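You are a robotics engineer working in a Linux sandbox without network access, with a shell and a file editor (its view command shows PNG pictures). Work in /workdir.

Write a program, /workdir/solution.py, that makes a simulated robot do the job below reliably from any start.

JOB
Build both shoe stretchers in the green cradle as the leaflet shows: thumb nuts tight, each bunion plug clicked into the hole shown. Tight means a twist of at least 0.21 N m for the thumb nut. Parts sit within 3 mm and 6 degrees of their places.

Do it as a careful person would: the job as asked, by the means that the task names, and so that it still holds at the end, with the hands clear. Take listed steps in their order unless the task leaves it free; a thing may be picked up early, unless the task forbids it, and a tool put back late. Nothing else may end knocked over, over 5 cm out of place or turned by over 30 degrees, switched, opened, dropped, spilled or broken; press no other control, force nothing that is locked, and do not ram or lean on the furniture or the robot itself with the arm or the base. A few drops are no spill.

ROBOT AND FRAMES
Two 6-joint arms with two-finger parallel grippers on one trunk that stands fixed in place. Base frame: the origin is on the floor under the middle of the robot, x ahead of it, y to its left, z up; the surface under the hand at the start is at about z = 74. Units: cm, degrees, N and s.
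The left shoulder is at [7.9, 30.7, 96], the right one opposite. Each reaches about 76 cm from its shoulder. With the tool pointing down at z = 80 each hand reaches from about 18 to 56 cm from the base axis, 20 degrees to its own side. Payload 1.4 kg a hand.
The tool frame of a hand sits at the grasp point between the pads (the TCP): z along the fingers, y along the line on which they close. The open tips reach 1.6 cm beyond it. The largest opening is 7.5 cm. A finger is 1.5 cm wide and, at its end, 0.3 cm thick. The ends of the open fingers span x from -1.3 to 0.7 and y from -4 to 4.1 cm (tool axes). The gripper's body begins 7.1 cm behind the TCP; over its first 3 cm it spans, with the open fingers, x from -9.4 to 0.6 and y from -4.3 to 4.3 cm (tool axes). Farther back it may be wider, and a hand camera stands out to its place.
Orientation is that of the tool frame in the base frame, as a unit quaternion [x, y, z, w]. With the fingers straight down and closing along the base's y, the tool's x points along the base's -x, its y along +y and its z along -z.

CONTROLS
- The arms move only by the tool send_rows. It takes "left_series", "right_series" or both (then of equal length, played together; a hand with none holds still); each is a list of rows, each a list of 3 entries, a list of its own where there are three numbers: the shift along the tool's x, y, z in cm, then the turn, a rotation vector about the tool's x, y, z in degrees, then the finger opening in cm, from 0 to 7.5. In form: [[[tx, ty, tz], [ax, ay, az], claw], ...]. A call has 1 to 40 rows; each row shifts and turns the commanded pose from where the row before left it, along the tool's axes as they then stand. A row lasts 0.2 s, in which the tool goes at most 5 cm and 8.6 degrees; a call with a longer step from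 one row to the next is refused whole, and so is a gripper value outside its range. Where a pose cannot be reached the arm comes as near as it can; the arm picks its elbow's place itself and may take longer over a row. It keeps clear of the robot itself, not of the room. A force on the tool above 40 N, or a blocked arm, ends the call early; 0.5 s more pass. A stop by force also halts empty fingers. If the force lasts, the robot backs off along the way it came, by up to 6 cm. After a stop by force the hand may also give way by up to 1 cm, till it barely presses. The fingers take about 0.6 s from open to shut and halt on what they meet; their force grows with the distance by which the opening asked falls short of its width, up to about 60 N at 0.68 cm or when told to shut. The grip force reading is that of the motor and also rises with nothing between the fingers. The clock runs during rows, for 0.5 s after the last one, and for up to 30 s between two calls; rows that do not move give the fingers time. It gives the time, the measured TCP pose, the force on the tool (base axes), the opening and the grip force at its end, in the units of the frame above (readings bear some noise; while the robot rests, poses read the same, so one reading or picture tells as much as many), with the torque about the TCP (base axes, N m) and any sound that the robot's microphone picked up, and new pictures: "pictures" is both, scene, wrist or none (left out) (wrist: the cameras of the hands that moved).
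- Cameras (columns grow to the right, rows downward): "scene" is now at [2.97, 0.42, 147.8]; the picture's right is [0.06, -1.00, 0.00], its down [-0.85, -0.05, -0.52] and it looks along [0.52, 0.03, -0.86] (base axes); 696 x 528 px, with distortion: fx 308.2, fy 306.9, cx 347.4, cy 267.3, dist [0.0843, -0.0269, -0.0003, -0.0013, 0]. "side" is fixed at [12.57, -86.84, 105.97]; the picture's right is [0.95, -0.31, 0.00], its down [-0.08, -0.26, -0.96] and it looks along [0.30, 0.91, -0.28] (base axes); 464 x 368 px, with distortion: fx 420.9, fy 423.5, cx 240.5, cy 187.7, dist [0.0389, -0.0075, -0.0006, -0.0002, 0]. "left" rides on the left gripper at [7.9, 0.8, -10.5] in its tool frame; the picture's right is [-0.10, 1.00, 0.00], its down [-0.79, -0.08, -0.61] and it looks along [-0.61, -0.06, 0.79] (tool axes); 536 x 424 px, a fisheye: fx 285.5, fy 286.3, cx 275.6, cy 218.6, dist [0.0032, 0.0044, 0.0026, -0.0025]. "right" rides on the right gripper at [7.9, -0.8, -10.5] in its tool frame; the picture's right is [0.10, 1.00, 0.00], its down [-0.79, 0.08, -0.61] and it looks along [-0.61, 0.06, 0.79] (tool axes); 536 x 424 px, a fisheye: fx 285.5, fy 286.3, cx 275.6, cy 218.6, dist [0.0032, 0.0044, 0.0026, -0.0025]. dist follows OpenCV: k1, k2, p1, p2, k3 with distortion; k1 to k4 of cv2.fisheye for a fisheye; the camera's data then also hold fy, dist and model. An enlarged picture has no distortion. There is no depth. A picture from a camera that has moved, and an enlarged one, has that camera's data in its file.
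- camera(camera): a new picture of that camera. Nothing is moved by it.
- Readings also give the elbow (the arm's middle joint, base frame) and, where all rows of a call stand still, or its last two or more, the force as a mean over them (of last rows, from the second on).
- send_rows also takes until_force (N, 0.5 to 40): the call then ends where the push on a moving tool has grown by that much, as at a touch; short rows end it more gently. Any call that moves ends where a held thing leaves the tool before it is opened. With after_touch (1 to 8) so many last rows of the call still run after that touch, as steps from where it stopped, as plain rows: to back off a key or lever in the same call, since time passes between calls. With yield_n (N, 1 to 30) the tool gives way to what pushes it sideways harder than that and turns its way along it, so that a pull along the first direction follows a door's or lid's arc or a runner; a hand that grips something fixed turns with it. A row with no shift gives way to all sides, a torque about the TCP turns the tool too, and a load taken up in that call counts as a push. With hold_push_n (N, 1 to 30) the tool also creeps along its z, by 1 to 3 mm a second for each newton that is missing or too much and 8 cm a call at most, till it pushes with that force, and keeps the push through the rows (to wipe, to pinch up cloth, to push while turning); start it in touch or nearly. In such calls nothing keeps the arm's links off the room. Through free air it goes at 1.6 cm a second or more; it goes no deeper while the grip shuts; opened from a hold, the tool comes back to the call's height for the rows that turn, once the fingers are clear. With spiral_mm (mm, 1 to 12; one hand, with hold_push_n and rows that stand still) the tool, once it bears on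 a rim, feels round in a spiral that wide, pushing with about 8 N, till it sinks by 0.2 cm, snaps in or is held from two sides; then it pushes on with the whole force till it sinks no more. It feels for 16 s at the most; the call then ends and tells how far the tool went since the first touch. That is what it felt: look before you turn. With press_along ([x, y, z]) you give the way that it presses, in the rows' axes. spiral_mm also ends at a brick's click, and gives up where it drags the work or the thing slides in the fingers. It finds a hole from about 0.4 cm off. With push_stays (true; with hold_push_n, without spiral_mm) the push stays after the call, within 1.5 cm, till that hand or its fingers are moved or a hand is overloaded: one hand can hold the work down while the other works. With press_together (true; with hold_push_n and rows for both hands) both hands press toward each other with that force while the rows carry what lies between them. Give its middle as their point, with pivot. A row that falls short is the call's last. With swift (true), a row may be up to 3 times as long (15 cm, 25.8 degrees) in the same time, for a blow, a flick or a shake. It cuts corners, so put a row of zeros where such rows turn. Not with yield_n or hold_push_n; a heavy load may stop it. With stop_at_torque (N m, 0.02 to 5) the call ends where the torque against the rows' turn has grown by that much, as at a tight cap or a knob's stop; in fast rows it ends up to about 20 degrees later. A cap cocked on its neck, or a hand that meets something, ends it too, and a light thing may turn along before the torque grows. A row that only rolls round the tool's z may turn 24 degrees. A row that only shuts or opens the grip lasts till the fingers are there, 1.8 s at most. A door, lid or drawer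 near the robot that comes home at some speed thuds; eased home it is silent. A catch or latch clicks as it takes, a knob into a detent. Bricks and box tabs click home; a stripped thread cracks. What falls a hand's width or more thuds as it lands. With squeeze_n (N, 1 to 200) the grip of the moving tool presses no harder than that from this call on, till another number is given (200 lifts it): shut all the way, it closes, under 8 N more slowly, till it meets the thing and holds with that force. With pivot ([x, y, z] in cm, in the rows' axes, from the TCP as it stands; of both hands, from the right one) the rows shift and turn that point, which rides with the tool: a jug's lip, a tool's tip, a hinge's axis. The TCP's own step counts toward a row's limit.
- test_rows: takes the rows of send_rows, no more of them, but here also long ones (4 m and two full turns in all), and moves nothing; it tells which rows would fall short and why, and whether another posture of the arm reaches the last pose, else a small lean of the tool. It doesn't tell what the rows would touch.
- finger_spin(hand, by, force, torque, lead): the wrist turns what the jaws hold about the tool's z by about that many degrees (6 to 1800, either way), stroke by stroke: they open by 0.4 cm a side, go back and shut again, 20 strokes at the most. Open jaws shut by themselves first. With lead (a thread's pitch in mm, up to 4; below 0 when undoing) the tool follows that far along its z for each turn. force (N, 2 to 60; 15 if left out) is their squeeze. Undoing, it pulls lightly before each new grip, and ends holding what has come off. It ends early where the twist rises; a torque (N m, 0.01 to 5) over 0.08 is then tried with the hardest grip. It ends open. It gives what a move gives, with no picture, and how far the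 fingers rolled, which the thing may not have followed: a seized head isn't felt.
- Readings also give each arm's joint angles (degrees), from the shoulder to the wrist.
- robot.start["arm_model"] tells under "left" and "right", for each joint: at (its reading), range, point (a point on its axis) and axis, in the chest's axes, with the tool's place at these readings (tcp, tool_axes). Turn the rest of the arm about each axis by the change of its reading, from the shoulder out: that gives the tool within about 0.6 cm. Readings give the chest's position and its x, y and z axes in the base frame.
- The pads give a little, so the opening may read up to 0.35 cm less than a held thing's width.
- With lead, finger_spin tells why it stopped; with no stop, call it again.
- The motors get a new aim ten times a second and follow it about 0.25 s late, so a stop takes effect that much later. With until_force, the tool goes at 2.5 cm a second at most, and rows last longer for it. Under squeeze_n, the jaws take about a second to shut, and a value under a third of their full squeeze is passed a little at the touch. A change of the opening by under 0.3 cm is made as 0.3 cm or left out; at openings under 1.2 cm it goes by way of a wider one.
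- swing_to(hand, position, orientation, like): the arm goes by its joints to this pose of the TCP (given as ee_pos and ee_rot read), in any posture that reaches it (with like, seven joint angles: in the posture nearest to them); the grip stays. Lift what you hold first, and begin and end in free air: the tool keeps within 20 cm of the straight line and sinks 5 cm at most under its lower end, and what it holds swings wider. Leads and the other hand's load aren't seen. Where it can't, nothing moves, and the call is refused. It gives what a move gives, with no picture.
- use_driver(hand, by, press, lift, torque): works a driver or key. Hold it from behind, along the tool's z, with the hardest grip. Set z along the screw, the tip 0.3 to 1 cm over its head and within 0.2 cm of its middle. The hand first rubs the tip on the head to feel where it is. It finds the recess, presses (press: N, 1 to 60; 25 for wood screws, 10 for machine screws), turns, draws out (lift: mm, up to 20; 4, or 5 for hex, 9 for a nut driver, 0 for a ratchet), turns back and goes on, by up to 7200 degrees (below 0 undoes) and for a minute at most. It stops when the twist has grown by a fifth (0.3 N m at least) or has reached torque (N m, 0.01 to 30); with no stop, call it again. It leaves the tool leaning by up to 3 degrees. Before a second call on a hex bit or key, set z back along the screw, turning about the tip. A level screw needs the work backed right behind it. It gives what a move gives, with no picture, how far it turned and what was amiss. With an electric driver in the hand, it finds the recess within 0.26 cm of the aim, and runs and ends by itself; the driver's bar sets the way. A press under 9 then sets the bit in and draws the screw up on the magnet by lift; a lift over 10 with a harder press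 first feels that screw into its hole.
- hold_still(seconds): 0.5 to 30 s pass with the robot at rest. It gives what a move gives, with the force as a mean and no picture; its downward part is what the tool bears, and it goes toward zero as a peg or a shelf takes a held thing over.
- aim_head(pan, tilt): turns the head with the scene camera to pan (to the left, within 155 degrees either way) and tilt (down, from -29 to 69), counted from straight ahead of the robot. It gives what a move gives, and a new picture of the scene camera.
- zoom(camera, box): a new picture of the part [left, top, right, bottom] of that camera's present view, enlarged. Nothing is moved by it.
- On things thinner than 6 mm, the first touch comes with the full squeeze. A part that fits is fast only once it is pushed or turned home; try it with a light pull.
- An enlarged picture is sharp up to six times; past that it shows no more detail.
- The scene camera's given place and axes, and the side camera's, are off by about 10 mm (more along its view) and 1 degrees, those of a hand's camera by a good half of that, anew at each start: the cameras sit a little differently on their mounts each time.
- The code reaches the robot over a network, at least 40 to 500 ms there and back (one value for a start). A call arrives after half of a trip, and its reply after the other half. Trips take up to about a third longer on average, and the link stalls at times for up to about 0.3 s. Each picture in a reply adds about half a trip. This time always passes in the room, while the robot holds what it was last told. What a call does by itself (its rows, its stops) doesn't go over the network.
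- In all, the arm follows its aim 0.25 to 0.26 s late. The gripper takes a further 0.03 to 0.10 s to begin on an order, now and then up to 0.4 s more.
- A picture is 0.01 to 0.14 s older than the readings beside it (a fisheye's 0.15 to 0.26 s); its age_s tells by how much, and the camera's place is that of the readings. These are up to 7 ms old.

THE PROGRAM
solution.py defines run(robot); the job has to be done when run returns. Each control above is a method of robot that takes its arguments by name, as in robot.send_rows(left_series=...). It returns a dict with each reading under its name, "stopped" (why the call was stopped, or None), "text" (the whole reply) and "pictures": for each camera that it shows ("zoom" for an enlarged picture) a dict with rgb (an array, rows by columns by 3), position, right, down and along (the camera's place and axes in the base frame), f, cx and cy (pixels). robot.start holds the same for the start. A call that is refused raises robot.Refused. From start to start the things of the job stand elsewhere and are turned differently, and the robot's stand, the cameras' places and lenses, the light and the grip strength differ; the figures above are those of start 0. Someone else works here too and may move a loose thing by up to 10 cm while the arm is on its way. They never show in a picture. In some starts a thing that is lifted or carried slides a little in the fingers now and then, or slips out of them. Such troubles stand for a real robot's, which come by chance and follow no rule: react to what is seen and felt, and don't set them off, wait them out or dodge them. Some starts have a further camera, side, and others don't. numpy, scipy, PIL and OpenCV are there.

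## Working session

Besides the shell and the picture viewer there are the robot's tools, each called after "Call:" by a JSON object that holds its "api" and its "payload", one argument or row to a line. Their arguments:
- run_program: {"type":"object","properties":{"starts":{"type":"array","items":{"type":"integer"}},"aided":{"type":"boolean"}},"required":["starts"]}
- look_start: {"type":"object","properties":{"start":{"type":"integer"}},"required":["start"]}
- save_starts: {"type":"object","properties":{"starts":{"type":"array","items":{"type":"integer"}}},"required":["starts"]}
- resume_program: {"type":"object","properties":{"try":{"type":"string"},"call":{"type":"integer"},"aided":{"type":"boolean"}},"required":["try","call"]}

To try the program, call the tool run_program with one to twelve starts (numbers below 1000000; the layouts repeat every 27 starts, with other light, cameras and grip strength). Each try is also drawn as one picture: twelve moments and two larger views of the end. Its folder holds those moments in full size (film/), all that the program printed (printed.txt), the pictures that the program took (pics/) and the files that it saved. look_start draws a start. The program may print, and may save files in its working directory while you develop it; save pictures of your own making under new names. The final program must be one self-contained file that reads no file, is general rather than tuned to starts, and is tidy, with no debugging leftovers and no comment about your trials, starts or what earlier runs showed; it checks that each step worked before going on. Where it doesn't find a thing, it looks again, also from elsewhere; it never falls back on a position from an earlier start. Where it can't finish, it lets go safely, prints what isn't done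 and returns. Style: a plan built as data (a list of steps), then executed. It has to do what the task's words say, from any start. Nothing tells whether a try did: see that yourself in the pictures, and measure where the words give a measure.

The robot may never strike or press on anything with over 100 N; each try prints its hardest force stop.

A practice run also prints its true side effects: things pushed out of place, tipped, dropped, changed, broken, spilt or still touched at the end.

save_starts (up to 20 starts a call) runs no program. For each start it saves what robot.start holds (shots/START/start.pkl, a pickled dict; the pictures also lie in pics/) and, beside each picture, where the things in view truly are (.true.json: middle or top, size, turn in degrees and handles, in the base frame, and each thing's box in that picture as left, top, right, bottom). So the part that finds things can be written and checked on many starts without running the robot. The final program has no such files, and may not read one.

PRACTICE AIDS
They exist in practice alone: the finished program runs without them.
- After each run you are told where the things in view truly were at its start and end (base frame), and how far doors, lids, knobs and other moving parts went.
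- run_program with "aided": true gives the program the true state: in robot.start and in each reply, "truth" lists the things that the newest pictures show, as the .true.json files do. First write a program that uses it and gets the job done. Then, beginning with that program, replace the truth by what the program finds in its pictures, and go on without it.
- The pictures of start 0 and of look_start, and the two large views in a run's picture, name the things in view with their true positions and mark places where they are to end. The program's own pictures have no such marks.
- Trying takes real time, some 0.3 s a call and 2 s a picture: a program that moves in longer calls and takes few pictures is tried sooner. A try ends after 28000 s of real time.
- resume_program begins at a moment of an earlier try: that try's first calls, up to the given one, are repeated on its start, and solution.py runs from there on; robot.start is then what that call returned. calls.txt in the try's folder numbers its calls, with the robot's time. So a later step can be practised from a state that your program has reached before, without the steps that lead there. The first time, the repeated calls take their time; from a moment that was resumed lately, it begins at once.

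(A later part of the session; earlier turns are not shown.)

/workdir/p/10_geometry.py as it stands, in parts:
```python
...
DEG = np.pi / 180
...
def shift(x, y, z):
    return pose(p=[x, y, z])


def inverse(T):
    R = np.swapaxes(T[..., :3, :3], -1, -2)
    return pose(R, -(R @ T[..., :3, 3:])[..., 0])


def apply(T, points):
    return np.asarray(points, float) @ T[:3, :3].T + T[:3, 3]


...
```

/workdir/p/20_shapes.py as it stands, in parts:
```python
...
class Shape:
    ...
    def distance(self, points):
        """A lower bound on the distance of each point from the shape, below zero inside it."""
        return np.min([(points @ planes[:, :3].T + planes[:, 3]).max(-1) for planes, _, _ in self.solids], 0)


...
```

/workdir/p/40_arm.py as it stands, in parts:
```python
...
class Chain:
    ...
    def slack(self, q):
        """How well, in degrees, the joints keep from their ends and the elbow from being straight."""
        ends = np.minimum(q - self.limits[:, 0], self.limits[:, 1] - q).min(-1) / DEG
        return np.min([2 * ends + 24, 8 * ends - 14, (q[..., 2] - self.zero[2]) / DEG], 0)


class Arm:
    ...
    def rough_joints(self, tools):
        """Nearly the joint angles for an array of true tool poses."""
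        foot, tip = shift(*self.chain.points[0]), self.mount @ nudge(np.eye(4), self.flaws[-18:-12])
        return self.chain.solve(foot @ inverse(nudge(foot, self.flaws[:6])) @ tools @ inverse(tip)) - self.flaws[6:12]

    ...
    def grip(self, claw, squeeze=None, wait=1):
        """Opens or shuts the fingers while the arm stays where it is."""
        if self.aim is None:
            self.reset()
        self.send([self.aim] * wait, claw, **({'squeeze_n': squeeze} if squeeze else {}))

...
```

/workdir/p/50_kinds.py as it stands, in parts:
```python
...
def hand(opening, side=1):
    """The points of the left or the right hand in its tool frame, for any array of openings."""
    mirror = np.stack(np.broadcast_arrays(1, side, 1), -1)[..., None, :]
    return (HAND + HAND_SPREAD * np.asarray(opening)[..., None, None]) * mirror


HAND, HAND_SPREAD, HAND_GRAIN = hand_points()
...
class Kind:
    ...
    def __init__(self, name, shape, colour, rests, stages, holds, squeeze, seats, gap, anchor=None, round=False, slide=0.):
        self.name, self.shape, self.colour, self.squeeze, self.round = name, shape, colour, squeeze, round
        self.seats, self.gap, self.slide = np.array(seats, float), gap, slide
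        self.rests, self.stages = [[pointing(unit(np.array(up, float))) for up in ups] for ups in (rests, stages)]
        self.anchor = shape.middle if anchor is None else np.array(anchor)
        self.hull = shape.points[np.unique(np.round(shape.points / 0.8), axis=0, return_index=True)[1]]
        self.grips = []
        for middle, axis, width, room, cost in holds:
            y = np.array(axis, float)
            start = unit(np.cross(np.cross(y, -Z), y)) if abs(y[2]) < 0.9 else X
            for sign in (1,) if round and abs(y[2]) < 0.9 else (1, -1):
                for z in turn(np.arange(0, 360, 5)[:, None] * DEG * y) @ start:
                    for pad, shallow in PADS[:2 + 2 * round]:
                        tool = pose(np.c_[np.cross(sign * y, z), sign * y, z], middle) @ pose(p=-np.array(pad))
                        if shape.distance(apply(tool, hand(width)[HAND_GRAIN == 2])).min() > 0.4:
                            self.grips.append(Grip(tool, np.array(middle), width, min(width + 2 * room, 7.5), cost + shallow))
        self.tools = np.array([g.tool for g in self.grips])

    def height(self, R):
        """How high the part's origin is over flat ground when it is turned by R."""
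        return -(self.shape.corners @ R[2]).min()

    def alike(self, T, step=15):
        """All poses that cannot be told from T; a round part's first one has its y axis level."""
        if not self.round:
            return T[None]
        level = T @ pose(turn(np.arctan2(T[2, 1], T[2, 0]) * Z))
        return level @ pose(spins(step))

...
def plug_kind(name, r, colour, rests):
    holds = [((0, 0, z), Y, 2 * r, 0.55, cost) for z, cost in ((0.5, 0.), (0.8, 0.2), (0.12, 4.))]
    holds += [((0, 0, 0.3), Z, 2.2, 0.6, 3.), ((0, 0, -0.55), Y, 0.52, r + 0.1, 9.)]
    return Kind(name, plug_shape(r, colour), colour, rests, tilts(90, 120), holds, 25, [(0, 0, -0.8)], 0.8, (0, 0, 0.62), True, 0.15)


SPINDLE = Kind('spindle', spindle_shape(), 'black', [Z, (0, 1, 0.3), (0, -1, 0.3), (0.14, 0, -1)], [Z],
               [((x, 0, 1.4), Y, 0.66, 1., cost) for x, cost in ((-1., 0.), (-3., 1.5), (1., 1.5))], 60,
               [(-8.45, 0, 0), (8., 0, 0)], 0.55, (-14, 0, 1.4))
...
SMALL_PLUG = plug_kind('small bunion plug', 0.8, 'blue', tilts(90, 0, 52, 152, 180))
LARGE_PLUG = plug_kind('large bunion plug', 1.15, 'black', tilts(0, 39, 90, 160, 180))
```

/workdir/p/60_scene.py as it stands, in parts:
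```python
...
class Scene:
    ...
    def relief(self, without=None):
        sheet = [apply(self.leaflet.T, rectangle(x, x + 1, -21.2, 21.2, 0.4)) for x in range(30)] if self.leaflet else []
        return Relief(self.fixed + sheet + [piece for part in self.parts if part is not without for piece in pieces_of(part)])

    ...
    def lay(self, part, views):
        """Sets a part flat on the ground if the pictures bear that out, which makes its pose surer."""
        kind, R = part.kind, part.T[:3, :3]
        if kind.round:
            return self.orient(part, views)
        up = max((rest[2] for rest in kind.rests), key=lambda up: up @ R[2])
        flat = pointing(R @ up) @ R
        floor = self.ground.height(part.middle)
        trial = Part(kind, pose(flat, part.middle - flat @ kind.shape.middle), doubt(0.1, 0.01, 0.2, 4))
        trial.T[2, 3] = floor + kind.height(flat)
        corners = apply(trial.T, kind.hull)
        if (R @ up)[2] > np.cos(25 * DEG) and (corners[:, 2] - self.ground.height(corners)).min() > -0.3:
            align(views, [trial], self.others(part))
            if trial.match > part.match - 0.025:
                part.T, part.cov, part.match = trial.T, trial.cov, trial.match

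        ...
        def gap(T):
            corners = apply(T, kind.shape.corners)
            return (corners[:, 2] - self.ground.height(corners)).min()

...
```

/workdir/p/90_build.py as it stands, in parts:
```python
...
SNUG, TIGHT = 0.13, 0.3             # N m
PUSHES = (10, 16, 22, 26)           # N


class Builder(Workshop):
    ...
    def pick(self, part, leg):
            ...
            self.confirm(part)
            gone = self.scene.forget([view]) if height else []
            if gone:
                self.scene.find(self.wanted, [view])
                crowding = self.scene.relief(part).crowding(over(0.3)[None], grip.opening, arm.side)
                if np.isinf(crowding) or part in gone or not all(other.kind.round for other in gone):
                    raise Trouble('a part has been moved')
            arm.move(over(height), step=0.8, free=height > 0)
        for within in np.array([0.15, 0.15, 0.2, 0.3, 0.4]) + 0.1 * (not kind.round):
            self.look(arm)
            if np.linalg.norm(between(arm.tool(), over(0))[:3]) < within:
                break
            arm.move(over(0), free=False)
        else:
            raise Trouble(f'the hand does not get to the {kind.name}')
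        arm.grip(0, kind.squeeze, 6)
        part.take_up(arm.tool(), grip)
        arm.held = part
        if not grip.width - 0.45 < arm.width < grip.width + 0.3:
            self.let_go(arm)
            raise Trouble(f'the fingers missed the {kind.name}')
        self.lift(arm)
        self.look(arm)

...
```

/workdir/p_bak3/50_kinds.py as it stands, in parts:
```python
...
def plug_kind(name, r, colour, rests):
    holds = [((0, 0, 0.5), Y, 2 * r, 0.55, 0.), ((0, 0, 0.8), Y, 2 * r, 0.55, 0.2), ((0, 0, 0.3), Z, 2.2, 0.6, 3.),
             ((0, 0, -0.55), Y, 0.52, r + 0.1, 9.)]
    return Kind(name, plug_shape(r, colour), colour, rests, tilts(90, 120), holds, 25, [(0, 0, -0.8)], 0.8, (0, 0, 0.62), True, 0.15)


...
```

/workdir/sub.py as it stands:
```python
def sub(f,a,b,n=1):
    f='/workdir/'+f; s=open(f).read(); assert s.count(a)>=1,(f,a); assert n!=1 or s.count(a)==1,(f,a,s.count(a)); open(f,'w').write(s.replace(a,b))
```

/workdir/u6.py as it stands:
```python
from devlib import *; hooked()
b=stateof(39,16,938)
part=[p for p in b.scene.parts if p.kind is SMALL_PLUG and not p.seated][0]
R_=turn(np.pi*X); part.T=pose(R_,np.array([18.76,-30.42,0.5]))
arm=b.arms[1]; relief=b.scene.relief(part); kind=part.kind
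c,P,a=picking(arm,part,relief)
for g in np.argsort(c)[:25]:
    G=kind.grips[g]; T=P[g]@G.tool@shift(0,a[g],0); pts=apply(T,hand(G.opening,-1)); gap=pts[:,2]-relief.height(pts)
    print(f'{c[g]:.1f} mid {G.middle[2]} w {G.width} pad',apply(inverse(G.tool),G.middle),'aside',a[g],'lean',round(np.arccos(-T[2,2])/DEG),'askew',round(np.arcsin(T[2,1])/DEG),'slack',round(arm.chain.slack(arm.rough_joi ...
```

View /workdir/viz/m.png

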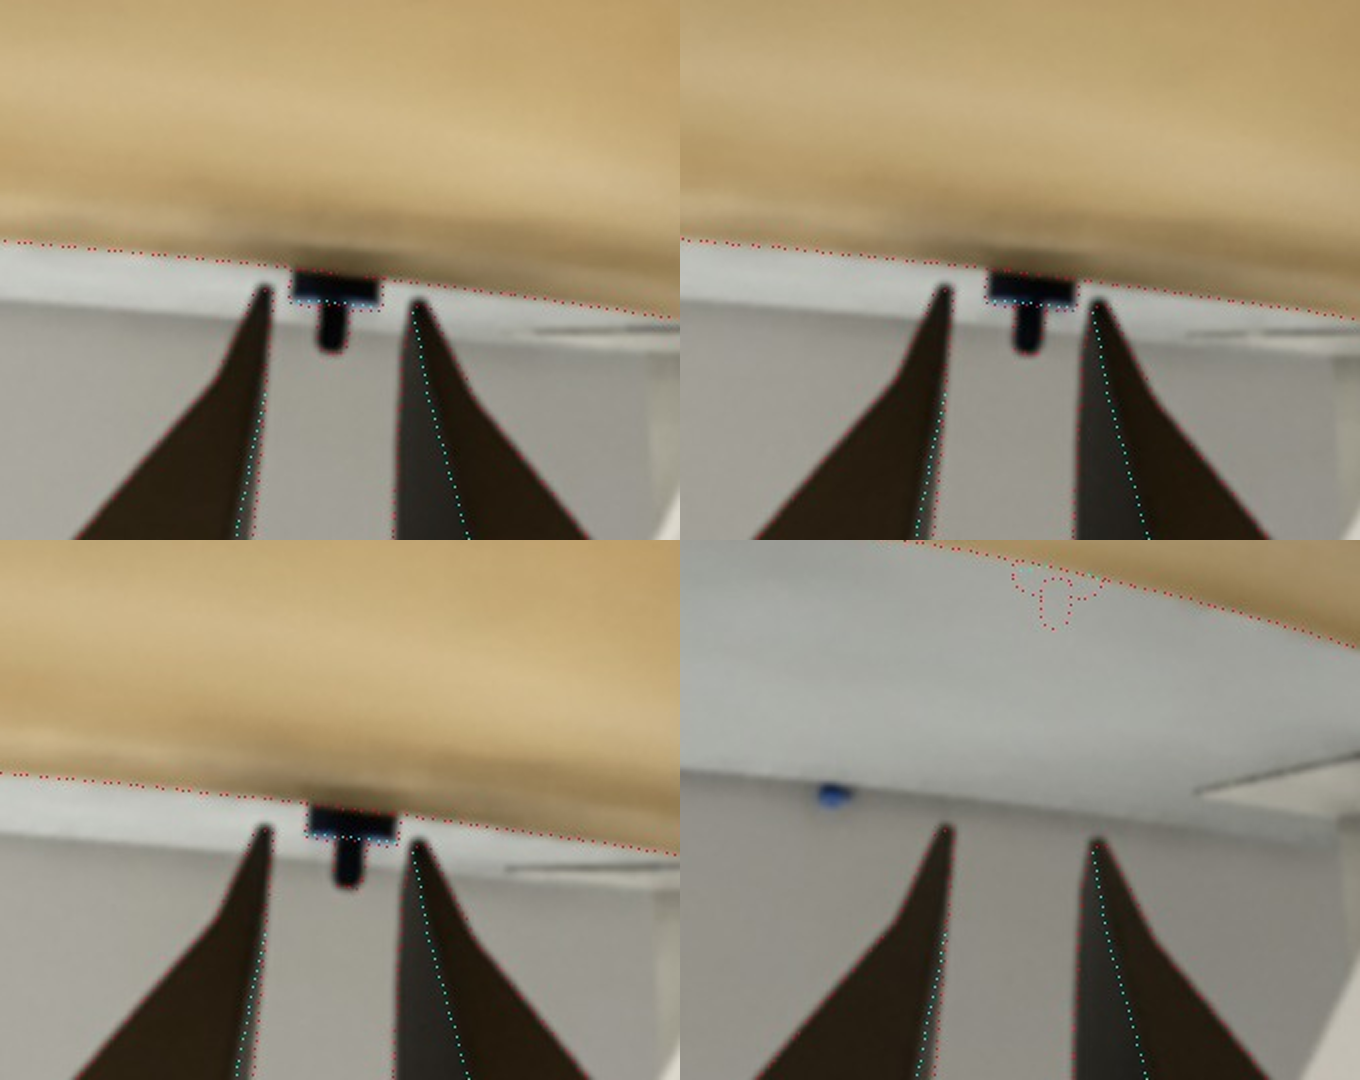

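View /workdir/runs/041_start16/film.png

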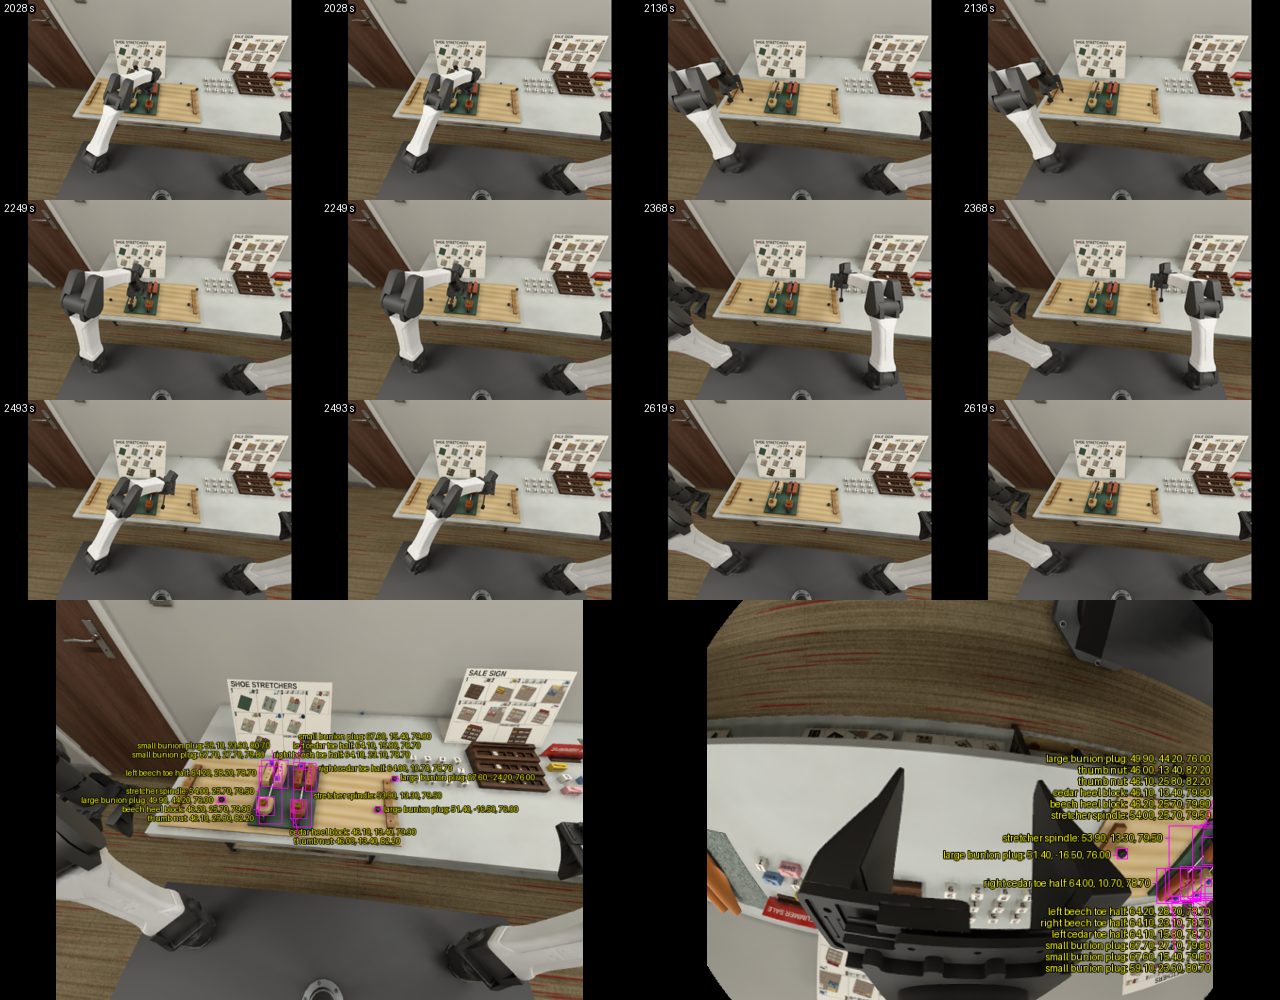

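```bash
cd /workdir && cat > /tmp/ed.py <<'E'
from sub import sub
sub('p/50_kinds.py','''    holds = [((0, 0, z), Y, 2 * r, 0.55, cost) for z, cost in ((0.5, 0.), (0.8, 0.2), (0.12, 4.))]
    holds += [((0, 0, 0.3), Z, 2.2, 0.6, 3.), ((0, 0, -0.55), Y, 0.52, r + 0.1, 9.)]
''','''    holds = [((0, 0, 0.5), Y, 2 * r, 0.55, 0.), ((0, 0, 0.8), Y, 2 * r, 0.55, 0.2), ((0, 0, 0.3), Z, 2.2, 0.6, 3.),
             ((0, 0, -0.85), Y, 0.52, r + 0.1, 12.)]
''')
sub('p/50_kinds.py','''                        if shape.distance(apply(tool, hand(width)[HAND_GRAIN == 2])).min() > 0.4:
''','''                        gaps = shape.distance(apply(tool, hand(width + 0.4)))
                        if gaps[HAND_GRAIN == 2].min() > 0.4 and (width > 1 or gaps.min() > 0.12):
''')
sub('p/90_build.py','''        for within in np.array([0.15, 0.15, 0.2, 0.3, 0.4]) + 0.1 * (not kind.round):
''','''        leeways = [0.25, 0.25, 0.3, 0.4, 0.5] if not kind.round else [0.15, 0.15, 0.2, 0.3, 0.4] if grip.width > 1 else [0.12] * 14
        for within in leeways:
''')
sub('p/90_build.py','''        arm.grip(0, kind.squeeze, 6)
''','''        if kind.round:
            arm.grip(0, GENTLE, 8)
        arm.grip(0, kind.squeeze, 6)
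''')
sub('p/90_build.py','''PUSHES = (10, 16, 22, 26)           # N
''','''PUSHES = (10, 16, 22, 26)           # N
GENTLE = 4                          # N: a first squeeze that does not flick a round part away
''')
E
PYTHONPATH=. python3 /tmp/ed.py; python3 u6.py | head -8; python3 - <<'E'
from devlib import *
for k in (SPINDLE,SMALL_PLUG,LARGE_PLUG): print(k.name,Counter((tuple(g.middle),g.width) for g in k.grips))
E
```

```text
48.9 mid -0.85 w 0.52 pad [0.5  0.   1.42] aside 0.4 lean 56 askew 15 slack 24 23 crowd [3.2] gaps [1.22 2.34 0.51] blind [3.13]
49.1 mid -0.85 w 0.52 pad [0.3 0.  1.3] aside 0.4 lean 56 askew 15 slack 24 23 crowd [9.] gaps [0.99 2.12 0.28] blind [3.13]
51.4 mid -0.85 w 0.52 pad [0.3 0.  1.3] aside 0.0 lean 57 askew -14 slack 17 17 crowd [9.] gaps [0.64 1.99 0.36] blind [3.05]
51.5 mid -0.85 w 0.52 pad [0.5  0.   1.42] aside 0.0 lean 57 askew -14 slack 17 17 crowd [3.2] gaps [0.86 2.21 0.59] blind [3.05]
57.4 mid -0.85 w 0.52 pad [0.3 0.  1.3] aside 0.0 lean 55 askew 14 slack 22 21 crowd [3.2] gaps [0.93 2.1  0.51] blind [2.96]
60.3 mid -0.85 w 0.52 pad [0.5  0.   1.42] aside 0.0 lean 57 askew 14 slack 20 19 crowd [9.] gaps [1.52 2.25 0.21] blind [3.25]
61.6 mid -0.85 w 0.52 pad [0.3 0.  1.3] aside 0.0 lean 57 askew 27 slack 31 31 crowd [9.] gaps [0.45 1.42 0.27] blind [2.93]
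61.8 mid -0.85 w 0.52 pad [0.3 0.  1.3] aside 0.0 lean 55 askew 30 slack 17 16 crowd [0.7] gaps [0.44 1.47 0.96] blind [2.5]
spindle Counter({((np.float64(-1.0), np.float64(0.0), np.float64(1.4)), 0.66): 129, ((np.float64(-3.0), np.float64(0.0), np.float64(1.4)), 0.66): 126, ((np.float64(1.0), np.float64(0.0), np.float64(1.4)), 0.66): 84})
small bunion plug Counter({((np.float64(0.0), np.float64(0.0), np.float64(0.3)), 2.2): 576, ((np.float64(0.0), np.float64(0.0), np.float64(0.5)), 1.6): 288, ((np.float64(0.0), np.float64(0.0), np.float64(0.8)), 1.6): 288, ((np.float64(0.0), np.float64(0.0), np.float64(-0.85)), 0.52): 106})
large bunion plug Counter({((np.float64(0.0), np.float64(0.0), np.float64(0.3)), 2.2): 576, ((np.float64(0.0), np.float64(0.0), np.float64(0.5)), 2.3): 288, ((np.float64(0.0), np.float64(0.0), np.float64(0.8)), 2.3): 288, ((np.float64(0.0), np.float64(0.0), np.float64(-0.85)), 0.52): 81})Traceback (most recent call last):
  File "/workdir/u6.py", line 9, in <module>
    print(f'{c[g]:.1f} mid {G.middle[2]} w {G.width} pad',apply(inverse(G.tool),G.middle),'aside',a[g],'lean',round(np.arccos(-T[2,2])/DEG),'askew',round(np.arcsin(T[2,1])/DEG),'slack',round(arm.chain.slack(arm.rough_joints(T))),round(arm.chain.slack(arm.joints(T))),'crowd',relief.crowding(T[None],G.opening,-1),'gaps',np.array([gap[HAND_GRAIN==k].min() for k in range(3)]),'blind',blindness(arm,T[None],relief))
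                                                                                                                                                                                                                                                           ~~~~~~~~~~^^^
  File "/workdir/p/40_arm.py", line 155, in joints
    raise Trouble(f'the {self.name} arm does not reach that far')
devlib.Trouble: the right arm does not reach that far
```

```bash
cd /workdir && sed -i 's/((0, 0, -0.85), Y, 0.52, r + 0.1, 12.)/((0, 0, -0.75), Y, 0.52, 0.9, 12.)/; s/(width > 1 or gaps.min() > 0.12)/(width > 0.6 or gaps.min() > 0.1)/' p/50_kinds.py && sed -i 's/,round(arm.chain.slack(arm.joints(T)))//' u6.py && cat >> u6.py <<'E'
print()
for g,G in enumerate(kind.grips):
  if G.width<1:
    Ts=kind.alike(part.T)@G.tool; s=arm.chain.slack(arm.rough_joints(Ts)); k=np.argmax(s); T=Ts[k]
    if s[k]>0:
        pts=apply(T,hand(G.opening,-1)); gap=pts[:,2]-relief.height(pts)
        print(apply(inverse(G.tool),G.middle),round(np.arccos(-T[2,2])/DEG),round(s[k]),round(arm.chain.slack(arm.rough_joints(shift(0,0,5.5)@T))),np.array([gap[HAND_GRAIN==k].min() for k in range(3)]))
E
python3 u6.py | awk 'NR<6 || /^\[/' | head -24
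```

```text
51.3 mid -0.75 w 0.52 pad [0.3 0.  1.3] aside 0.0 lean 57 askew -14 slack 17 crowd [9.] gaps [0.54 1.89 0.26] blind [3.05]
51.3 mid -0.75 w 0.52 pad [0.3 0.  1.3] aside 0.0 lean 54 askew 15 slack 17 crowd [3.2] gaps [0.83 2.02 0.64] blind [2.83]
52.7 mid -0.75 w 0.52 pad [0.5  0.   1.42] aside 0.0 lean 56 askew 15 slack 25 crowd [9.] gaps [1.02 2.14 0.31] blind [3.13]
53.3 mid -0.75 w 0.52 pad [0.5  0.   1.42] aside -0.4 lean 57 askew -14 slack 18 crowd [3.2] gaps [1.11 2.21 0.59] blind [3.05]
58.9 mid -0.75 w 0.52 pad [0.3 0.  1.3] aside 0.4 lean 56 askew 30 slack 20 crowd [0.7] gaps [0.54 1.53 0.88] blind [2.61]
[0.5  0.   1.42] 110 34 40 [  0.08  -1.55 -12.37]
[0.5  0.   1.42] 105 42 50 [  0.27  -0.96 -11.53]
[0.5  0.   1.42] 100 48 58 [  0.48  -0.35 -10.59]
[0.3 0.  1.3] 95 51 59 [ 0.5   0.08 -9.75]
[0.5  0.   1.42] 95 52 60 [ 0.69  0.27 -9.56]
[0.3 0.  1.3] 90 53 60 [ 0.7   0.7  -8.65]
[0.5  0.   1.42] 90 54 60 [ 0.9   0.9  -8.45]
[0.3 0.  1.3] 85 54 59 [ 0.77  0.97 -7.47]
[0.5  0.   1.42] 85 54 60 [ 0.98  1.18 -7.27]
[0.3 0.  1.3] 80 53 57 [ 0.85  1.25 -6.23]
[0.5  0.   1.42] 80 54 58 [ 1.07  1.46 -6.02]
[0.3 0.  1.3] 75 51 54 [ 0.93  1.52 -4.94]
[0.5  0.   1.42] 75 51 54 [ 1.15  1.75 -4.71]
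[0.3 0.  1.3] 70 47 49 [ 1.01  1.79 -3.59]
[0.5  0.   1.42] 70 47 49 [ 1.24  2.02 -3.36]
[0.3 0.  1.3] 65 41 42 [ 1.09  2.06 -2.21]
[0.5  0.   1.42] 65 41 42 [ 1.32  2.29 -1.98]
[0.3 0.  1.3] 60 32 31 [ 0.92  2.32 -0.8 ]
[0.5  0.   1.42] 60 32 31 [ 1.16  2.56 -0.57]
```

```bash
cd /workdir && ls && wc -l p/* && cat mk && cat full.py && cat hook.py
```

```text
G.json
T0.pkl
Ts.pkl
a1.py
a2.pkl
a2.py
a3.py
aims10.pkl
b1.py
b2.py
b3.py
b4.py
b5.py
c1.py
dev.py
dev.txt
devlib.py
e1.py
e10.py
e11.py
e12.py
e13.py
e14.py
e15.py
e16.py
e17.py
e2.py
e3.py
e4.py
e5.py
e6.py
e7.py
e8.py
e9.py
ex.py
ex_034_start9.pkl
ex_038_start12.pkl
exp1.py
exp2.py
exp3.py
exp4.py
full.py
g1.py
g2.py
g3.py
g4.py
g5.py
geo.py
hook.py
lst.py
mk
mont.py
mounts.pkl
p
p_bak1
p_bak2
p_bak3
pics
r1.py
r1a.txt
r1b.txt
r2.py
r3.py
rj.py
rp.py
runs
shots
sm
solution.py
src
start0
sub.py
sx
t1.py
t10.py
t11.py
t12.py
t13.py
t14.py
t15.py
t16.py
t17.py
t18.py
t19.py
t2.py
t20.py
t21.py
t22.py
t23.py
t24.py
t25.py
t26.py
t3.py
t4.py
t5.py
t6.py
t7.py
t8.py
t9.py
things.pkl
u1.py
u2.py
u3.py
u4.py
u5.py
u6.py
viz
zooms.pkl
    89 p/10_geometry.py
   180 p/20_shapes.py
   219 p/30_vision.py
   317 p/40_arm.py
   111 p/50_kinds.py
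   316 p/60_scene.py
   208 p/70_plan.py
   189 p/80_job.py
   374 p/90_build.py
  2003 total
#!/bin/bash
cd /workdir; cat p/[0-9]*.py hook.py $1 > solution.py && python3 -m pyflakes solution.py 2>/dev/null | grep -v -E "redefinition|imported but" | head; python3 -c "compile(open('solution.py').read(),'s','exec')"
def run(robot): logged(robot, final_run)


# ======================= development hook
import pickle, time, os, traceback, io
np.set_printoptions(precision=2, suppress=True, linewidth=200)
LOG = []; BASE = [0]
DEVF = open('dev.txt', 'w')
def say(*a):
    print(f'[{BASE[0] + len(LOG)}]', *a, file=DEVF, flush=True)
USUAL = ('clock', 'left', 'right', 'chest', 'head pan', 'taken', 'stopped in', 'stops so far')
class Rec:
    def __init__(self, robot):
        self._r, self.start, self.Refused = robot, robot.start, robot.Refused
    def __getattr__(self, name):
        f = getattr(self._r, name)
        def call(**k):
            try:
                r = f(**k)
            except self.Refused as e:
                LOG.append((name, k, ('refused', str(e)))); say('REFUSED', name, e); raise
            LOG.append((name, k, slim(r)))
            if r.get('stopped'): say('stopped', name, r['stopped'])
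            if name not in ('camera', 'zoom', 'aim_head'):
                odd = [l for l in r['text'].split('\n') if l and (not l.startswith(USUAL) or 'sound' in l)]
                if odd: say('TEXT', name, ' | '.join(odd)[:400])
            return r
        return call
def slim(r):
    if not isinstance(r, dict): return r
    r = dict(r)
    r['pictures'] = {n: {**p, 'rgb': cv2.imencode('.png', np.asarray(p['rgb']))[1]} for n, p in (r.get('pictures') or {}).items()}
    return r
def dump(robot):
    pickle.dump((slim(robot.start), LOG), open('log.pkl', 'wb'))
def overlay(view, bodies, sc=1, label=''):
    im = cv2.resize(np.clip(view.rgb, 0, 255).astype(np.uint8)[..., ::-1], None, fx=sc, fy=sc, interpolation=cv2.INTER_CUBIC)
    for b in [*bodies, *view.hand[:2]]:
        l = view.outline(b); ok = view.clear(l.points, bodies) if b in bodies else np.ones(len(l.points), bool)
        for p, m in zip(np.round((l.pixels[ok] + .5) * sc - .5).astype(int), l.materials[ok]): im[p[1], p[0]] = (0, 0, 255) if m != 'crease' else (255, 255, 0)
    cv2.putText(im, label, (3, 14), 0, .45, (0, 255, 255), 1); return im
def describe(p):
    R = p.T[:3, :3]; return f"{p.kind.name[:14]:14s} {p.middle} tilt {np.arccos(np.clip(R[2,2],-1,1))/DEG:5.1f} yaw {(np.arctan2(R[1,2],R[0,2]) if p.kind.round else np.arctan2(R[1,0],R[0,0]))/DEG:6.1f} m {p.match:.2f} n {p.shown}"
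def tw(t): return np.r_[t[:3], t[3:] / DEG]
def now(): return BASE[0] + len(LOG)
def wrap(cls, name):
    def deco(g):
        f = getattr(cls, name); setattr(cls, name, lambda self, *a, **k: g(f, self, *a, **k))
    return deco
def keep(name, im):
    os.makedirs('v', exist_ok=True); cv2.imwrite(f'v/{name}.jpg', im, [1, 92])
CUR = {}
@wrap(Workshop, 'look')
def _(f, self, arm, view=None):
    before = arm.tool(); view = f(self, arm, view); h = arm.held
    extra = f'held m {h.match:.2f}/{h.shown} vs grasp {tw(between(h.grasp, h.in_hand))}' if h else ''
    if h and CUR.get('insert'): extra += f" miss {tw(between(h.kind.nearest(self.goal(CUR['step']), h.T), h.T))}"
    say('  look', arm.name[0], 'corr', tw(between(before, arm.tool())), f'b {self.scene.bench.match:.2f}/{self.scene.bench.shown}', extra)
    keep(f'{now():04d}', overlay(view, self.scene.bodies(), 1.5, str(now())))
    return view
@wrap(Workshop, 'survey')
def _(f, self):
    t = time.time(); f(self); say('survey', round(time.time() - t), 's; origin', inverse(self.arms[0].to_bench)[:3, 3])
    for p in self.scene.parts: say('  ', describe(p))
@wrap(Workshop, 'search')
def _(f, self, kind):
    old = list(self.scene.parts); t = time.time(); f(self, kind); say('SEARCH', kind.name, round(time.time() - t), 's')
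    for p in old:
        if p not in self.scene.parts: say('   gone', describe(p))
    for p in self.scene.parts:
        if p not in old: say('   new', describe(p))
@wrap(Workshop, 'examine')
def _(f, self, part):
    views = f(self, part); say('examined', describe(part))
    if views: keep(f'{now():04d}x', np.hstack([cv2.resize(overlay(v, [part], 1.5), (400, 400)) for v in views]))
    return views
@wrap(Builder, 'pick')
def _(f, self, part, leg):
    g = part.kind.grips[leg.grip]; lean = lambda T: round(np.arccos(np.clip(-(T @ g.tool)[2, 2], -1, 1)) / DEG)
    say('pick', describe(part), leg.arm.name, 'final' if leg.final else f'STAGE {leg.goal[:3, 3]}', f'price {leg.price:.1f} lean', lean(leg.start), lean(leg.goal), 'mid', g.middle, 'aside', leg.aside)
    f(self, part, leg); say('picked width', leg.arm.width, 'vs plan', tw(between(inverse(g.tool), part.in_hand)))
@wrap(Builder, 'insert')
def _(f, self, step, arm, planned):
    CUR.update(step=step, insert=True)
    try: return f(self, step, arm, planned)
    finally: CUR['insert'] = False
@wrap(Builder, 'let_go')
def _(f, self, arm, *a):
    part = arm.held; v = f(self, arm, *a); say('let go', describe(part), np.array(self.offsets(CUR['step'], part))); return v
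@wrap(Arm, 'settle')
def _(f, self, T, seats, height, **k):
    n = now(); r = f(self, T, seats, height, **k)
    say('  settle', now() - n, 'moves; seats', (apply(self.tool(), seats) - apply(T, seats)).ravel(), 'bend', round((self.q[2] - self.chain.zero[2]) / DEG)); return r
for _n in ('sink', 'push'):
    @wrap(Arm, _n)
    def _(f, self, *a, _n=_n):
        b = self.tool(); r = f(self, *a); say('  ' + _n.upper(), np.round(a[0], 2), '->', r, tw(between(b, self.tool())), self.reply[self.name + '_ft_force']); return r
SHARED = {**{k.name: k for k in [SPINDLE, *TOES.values(), *HEELS.values(), NUT, SMALL_PLUG, LARGE_PLUG]}}
SHARED.update({n + '/s': k.shape for n, k in list(SHARED.items())}); SHARED.update(bench=BENCH, leaflet=LEAFLET, palm=PALM, f1=FINGERS[1], f2=FINGERS[-1])
CLASSES = {c.__name__: c for c in (Builder, Arm, Chain, View, Body, Part, Scene, Relief, Grip, Step)}
def save_state(b):
    ids = {id(v): n for n, v in {**SHARED, **CLASSES}.items()}; ids[id(b.robot)] = 'robot'; ids[id(b.scene.ground)] = 'ground'
    def flat(o, memo):
        if id(o) in ids: return ('@', ids[id(o)])
        if type(o).__name__ in ('Grip', 'Step'): return ('N', type(o).__name__, [flat(x, memo) for x in o])
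        if type(o).__name__ in CLASSES:
            if id(o) not in memo:
                memo[id(o)] = None; memo[id(o)] = (type(o).__name__, {k: flat(v, memo) for k, v in o.__dict__.items() if k not in ('tones', 'close_views')})
            return ('O', id(o))
        if isinstance(o, dict): return ('D', [(flat(k, memo), flat(v, memo)) for k, v in o.items() if k not in ('pictures', 'truth')])
        if isinstance(o, (list, tuple, set)): return ('L', type(o).__name__, [flat(x, memo) for x in o])
        return ('V', o)
    memo = {}; top = flat(b, memo); os.makedirs('st', exist_ok=True)
    pickle.dump((top, memo, now()), open(f'st/{now()}.pkl', 'wb'))
def load_state(path, robot):
    top, memo, n = pickle.load(open(path, 'rb')); BASE[0] = n
    shared = {**SHARED, **CLASSES, 'robot': robot, 'ground': Relief(pieces_of(Body(BENCH, np.eye(4))))}
    objs = {i: CLASSES[c].__new__(CLASSES[c]) for i, (c, d) in memo.items()}
    def up(x):
        if x[0] == '@': return shared[x[1]]
        if x[0] == 'N': return CLASSES[x[1]](*map(up, x[2]))
        if x[0] == 'O': return objs[x[1]]
        if x[0] == 'D': return {up(k): up(v) for k, v in x[1]}
        if x[0] == 'L': return dict(list=list, tuple=tuple, set=set)[x[1]](map(up, x[2]))
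        return x[1]
    for i, (c, d) in memo.items(): objs[i].__dict__.update({k: up(v) for k, v in d.items()})
    b = up(top)
    for arm in b.arms:
        if not hasattr(arm, 'commanded'): arm.aim = None; arm.bias[:] = 0
    [p.__dict__.setdefault('tried', []) for p in b.scene.parts]; b.__dict__.setdefault('close_views', []); b.scene.ground = Relief([piece for body in (b.scene.bench, *b.placed.values()) for piece in pieces_of(body)])
    return b
@wrap(Builder, 'do')
def _(f, self, step):
    if step.name in self.done: return f(self, step)
    CUR['step'] = step; CUR['b'] = self; say('=====', step.name, 'clock', self.arms[0].reply['clock']); save_state(self); return f(self, step)

@wrap(Builder, 'report')
def _(f, self, step, trouble): say('NOTE TROUBLE', type(trouble).__name__, trouble, '|', ' < '.join(x.name for x in traceback.extract_tb(trouble.__traceback__)[::-1] if x.name not in ('_', '<lambda>'))); f(self, step, trouble)
@wrap(Arm, 'lengthen')
def _(f, self, by): say('NOTE lengthen', self.name, round(by, 2)); f(self, by)
@wrap(Builder, 'stroke')
def _(f, self, arm, *a):
    q = self.arms[0].q[5], self.arms[1].q[5]; r = f(self, arm, *a)
    say('  STROKE', a[1:], 'felt', r, round((arm.q[5] - q[self.arms.index(arm)]) / DEG), 'nut', np.array(self.offsets(CUR['step'], self.placed[CUR['step'].name])))
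    return r
@wrap(Scene, 'forget')
def _(f, self, views):
    gone = f(self, views)
    for p in gone: say('NOTE forgot', describe(p))
    return gone
@wrap(Arm, 'bear')
def _(f, self, force): b = self.tool(); f(self, force); say('  PUSH bear', force, tw(between(b, self.tool())), self.reply[self.name + '_ft_force'])
@wrap(Builder, 'inspect')
def _(f, self):
    say('===== inspect clock', self.arms[0].reply['clock']); save_state(self); f(self)
    for s in self.steps: p = self.placed[s.name]; say('  INSPECT', s.name, s.name in self.done, f'{p.match:.2f}/{p.shown}', np.array(self.offsets(s, p)))
final_run = run
def resume(robot, path, first=0, last=99):
    steps = leaflet_steps(); b = load_state(path, robot); b.steps = steps
    for step in steps[first:last]:
        if not b.attempt(step.name, partial(b.do, step), 4) and step.name not in b.placed: break
    else:
        if last == 99: b.attempt('inspection', b.inspect, 2)
    b.attempt('withdrawal', b.withdraw, 3); say('===== END', [s.name for s in steps if s.name not in b.done])
def logged(robot, f, *a):
    robot = Rec(robot)
    try: f(robot, *a)
    except Exception: say(traceback.format_exc()); print(traceback.format_exc()[-300:])
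    say('===== END'); dump(robot)
_next_aim = next_aim
def next_aim(aims, landings, sight):
    r = _next_aim(aims, landings, sight); say('  AIM', r, 'after landing', landings[-1], 'sight', unit(sight[:2])); return r
```

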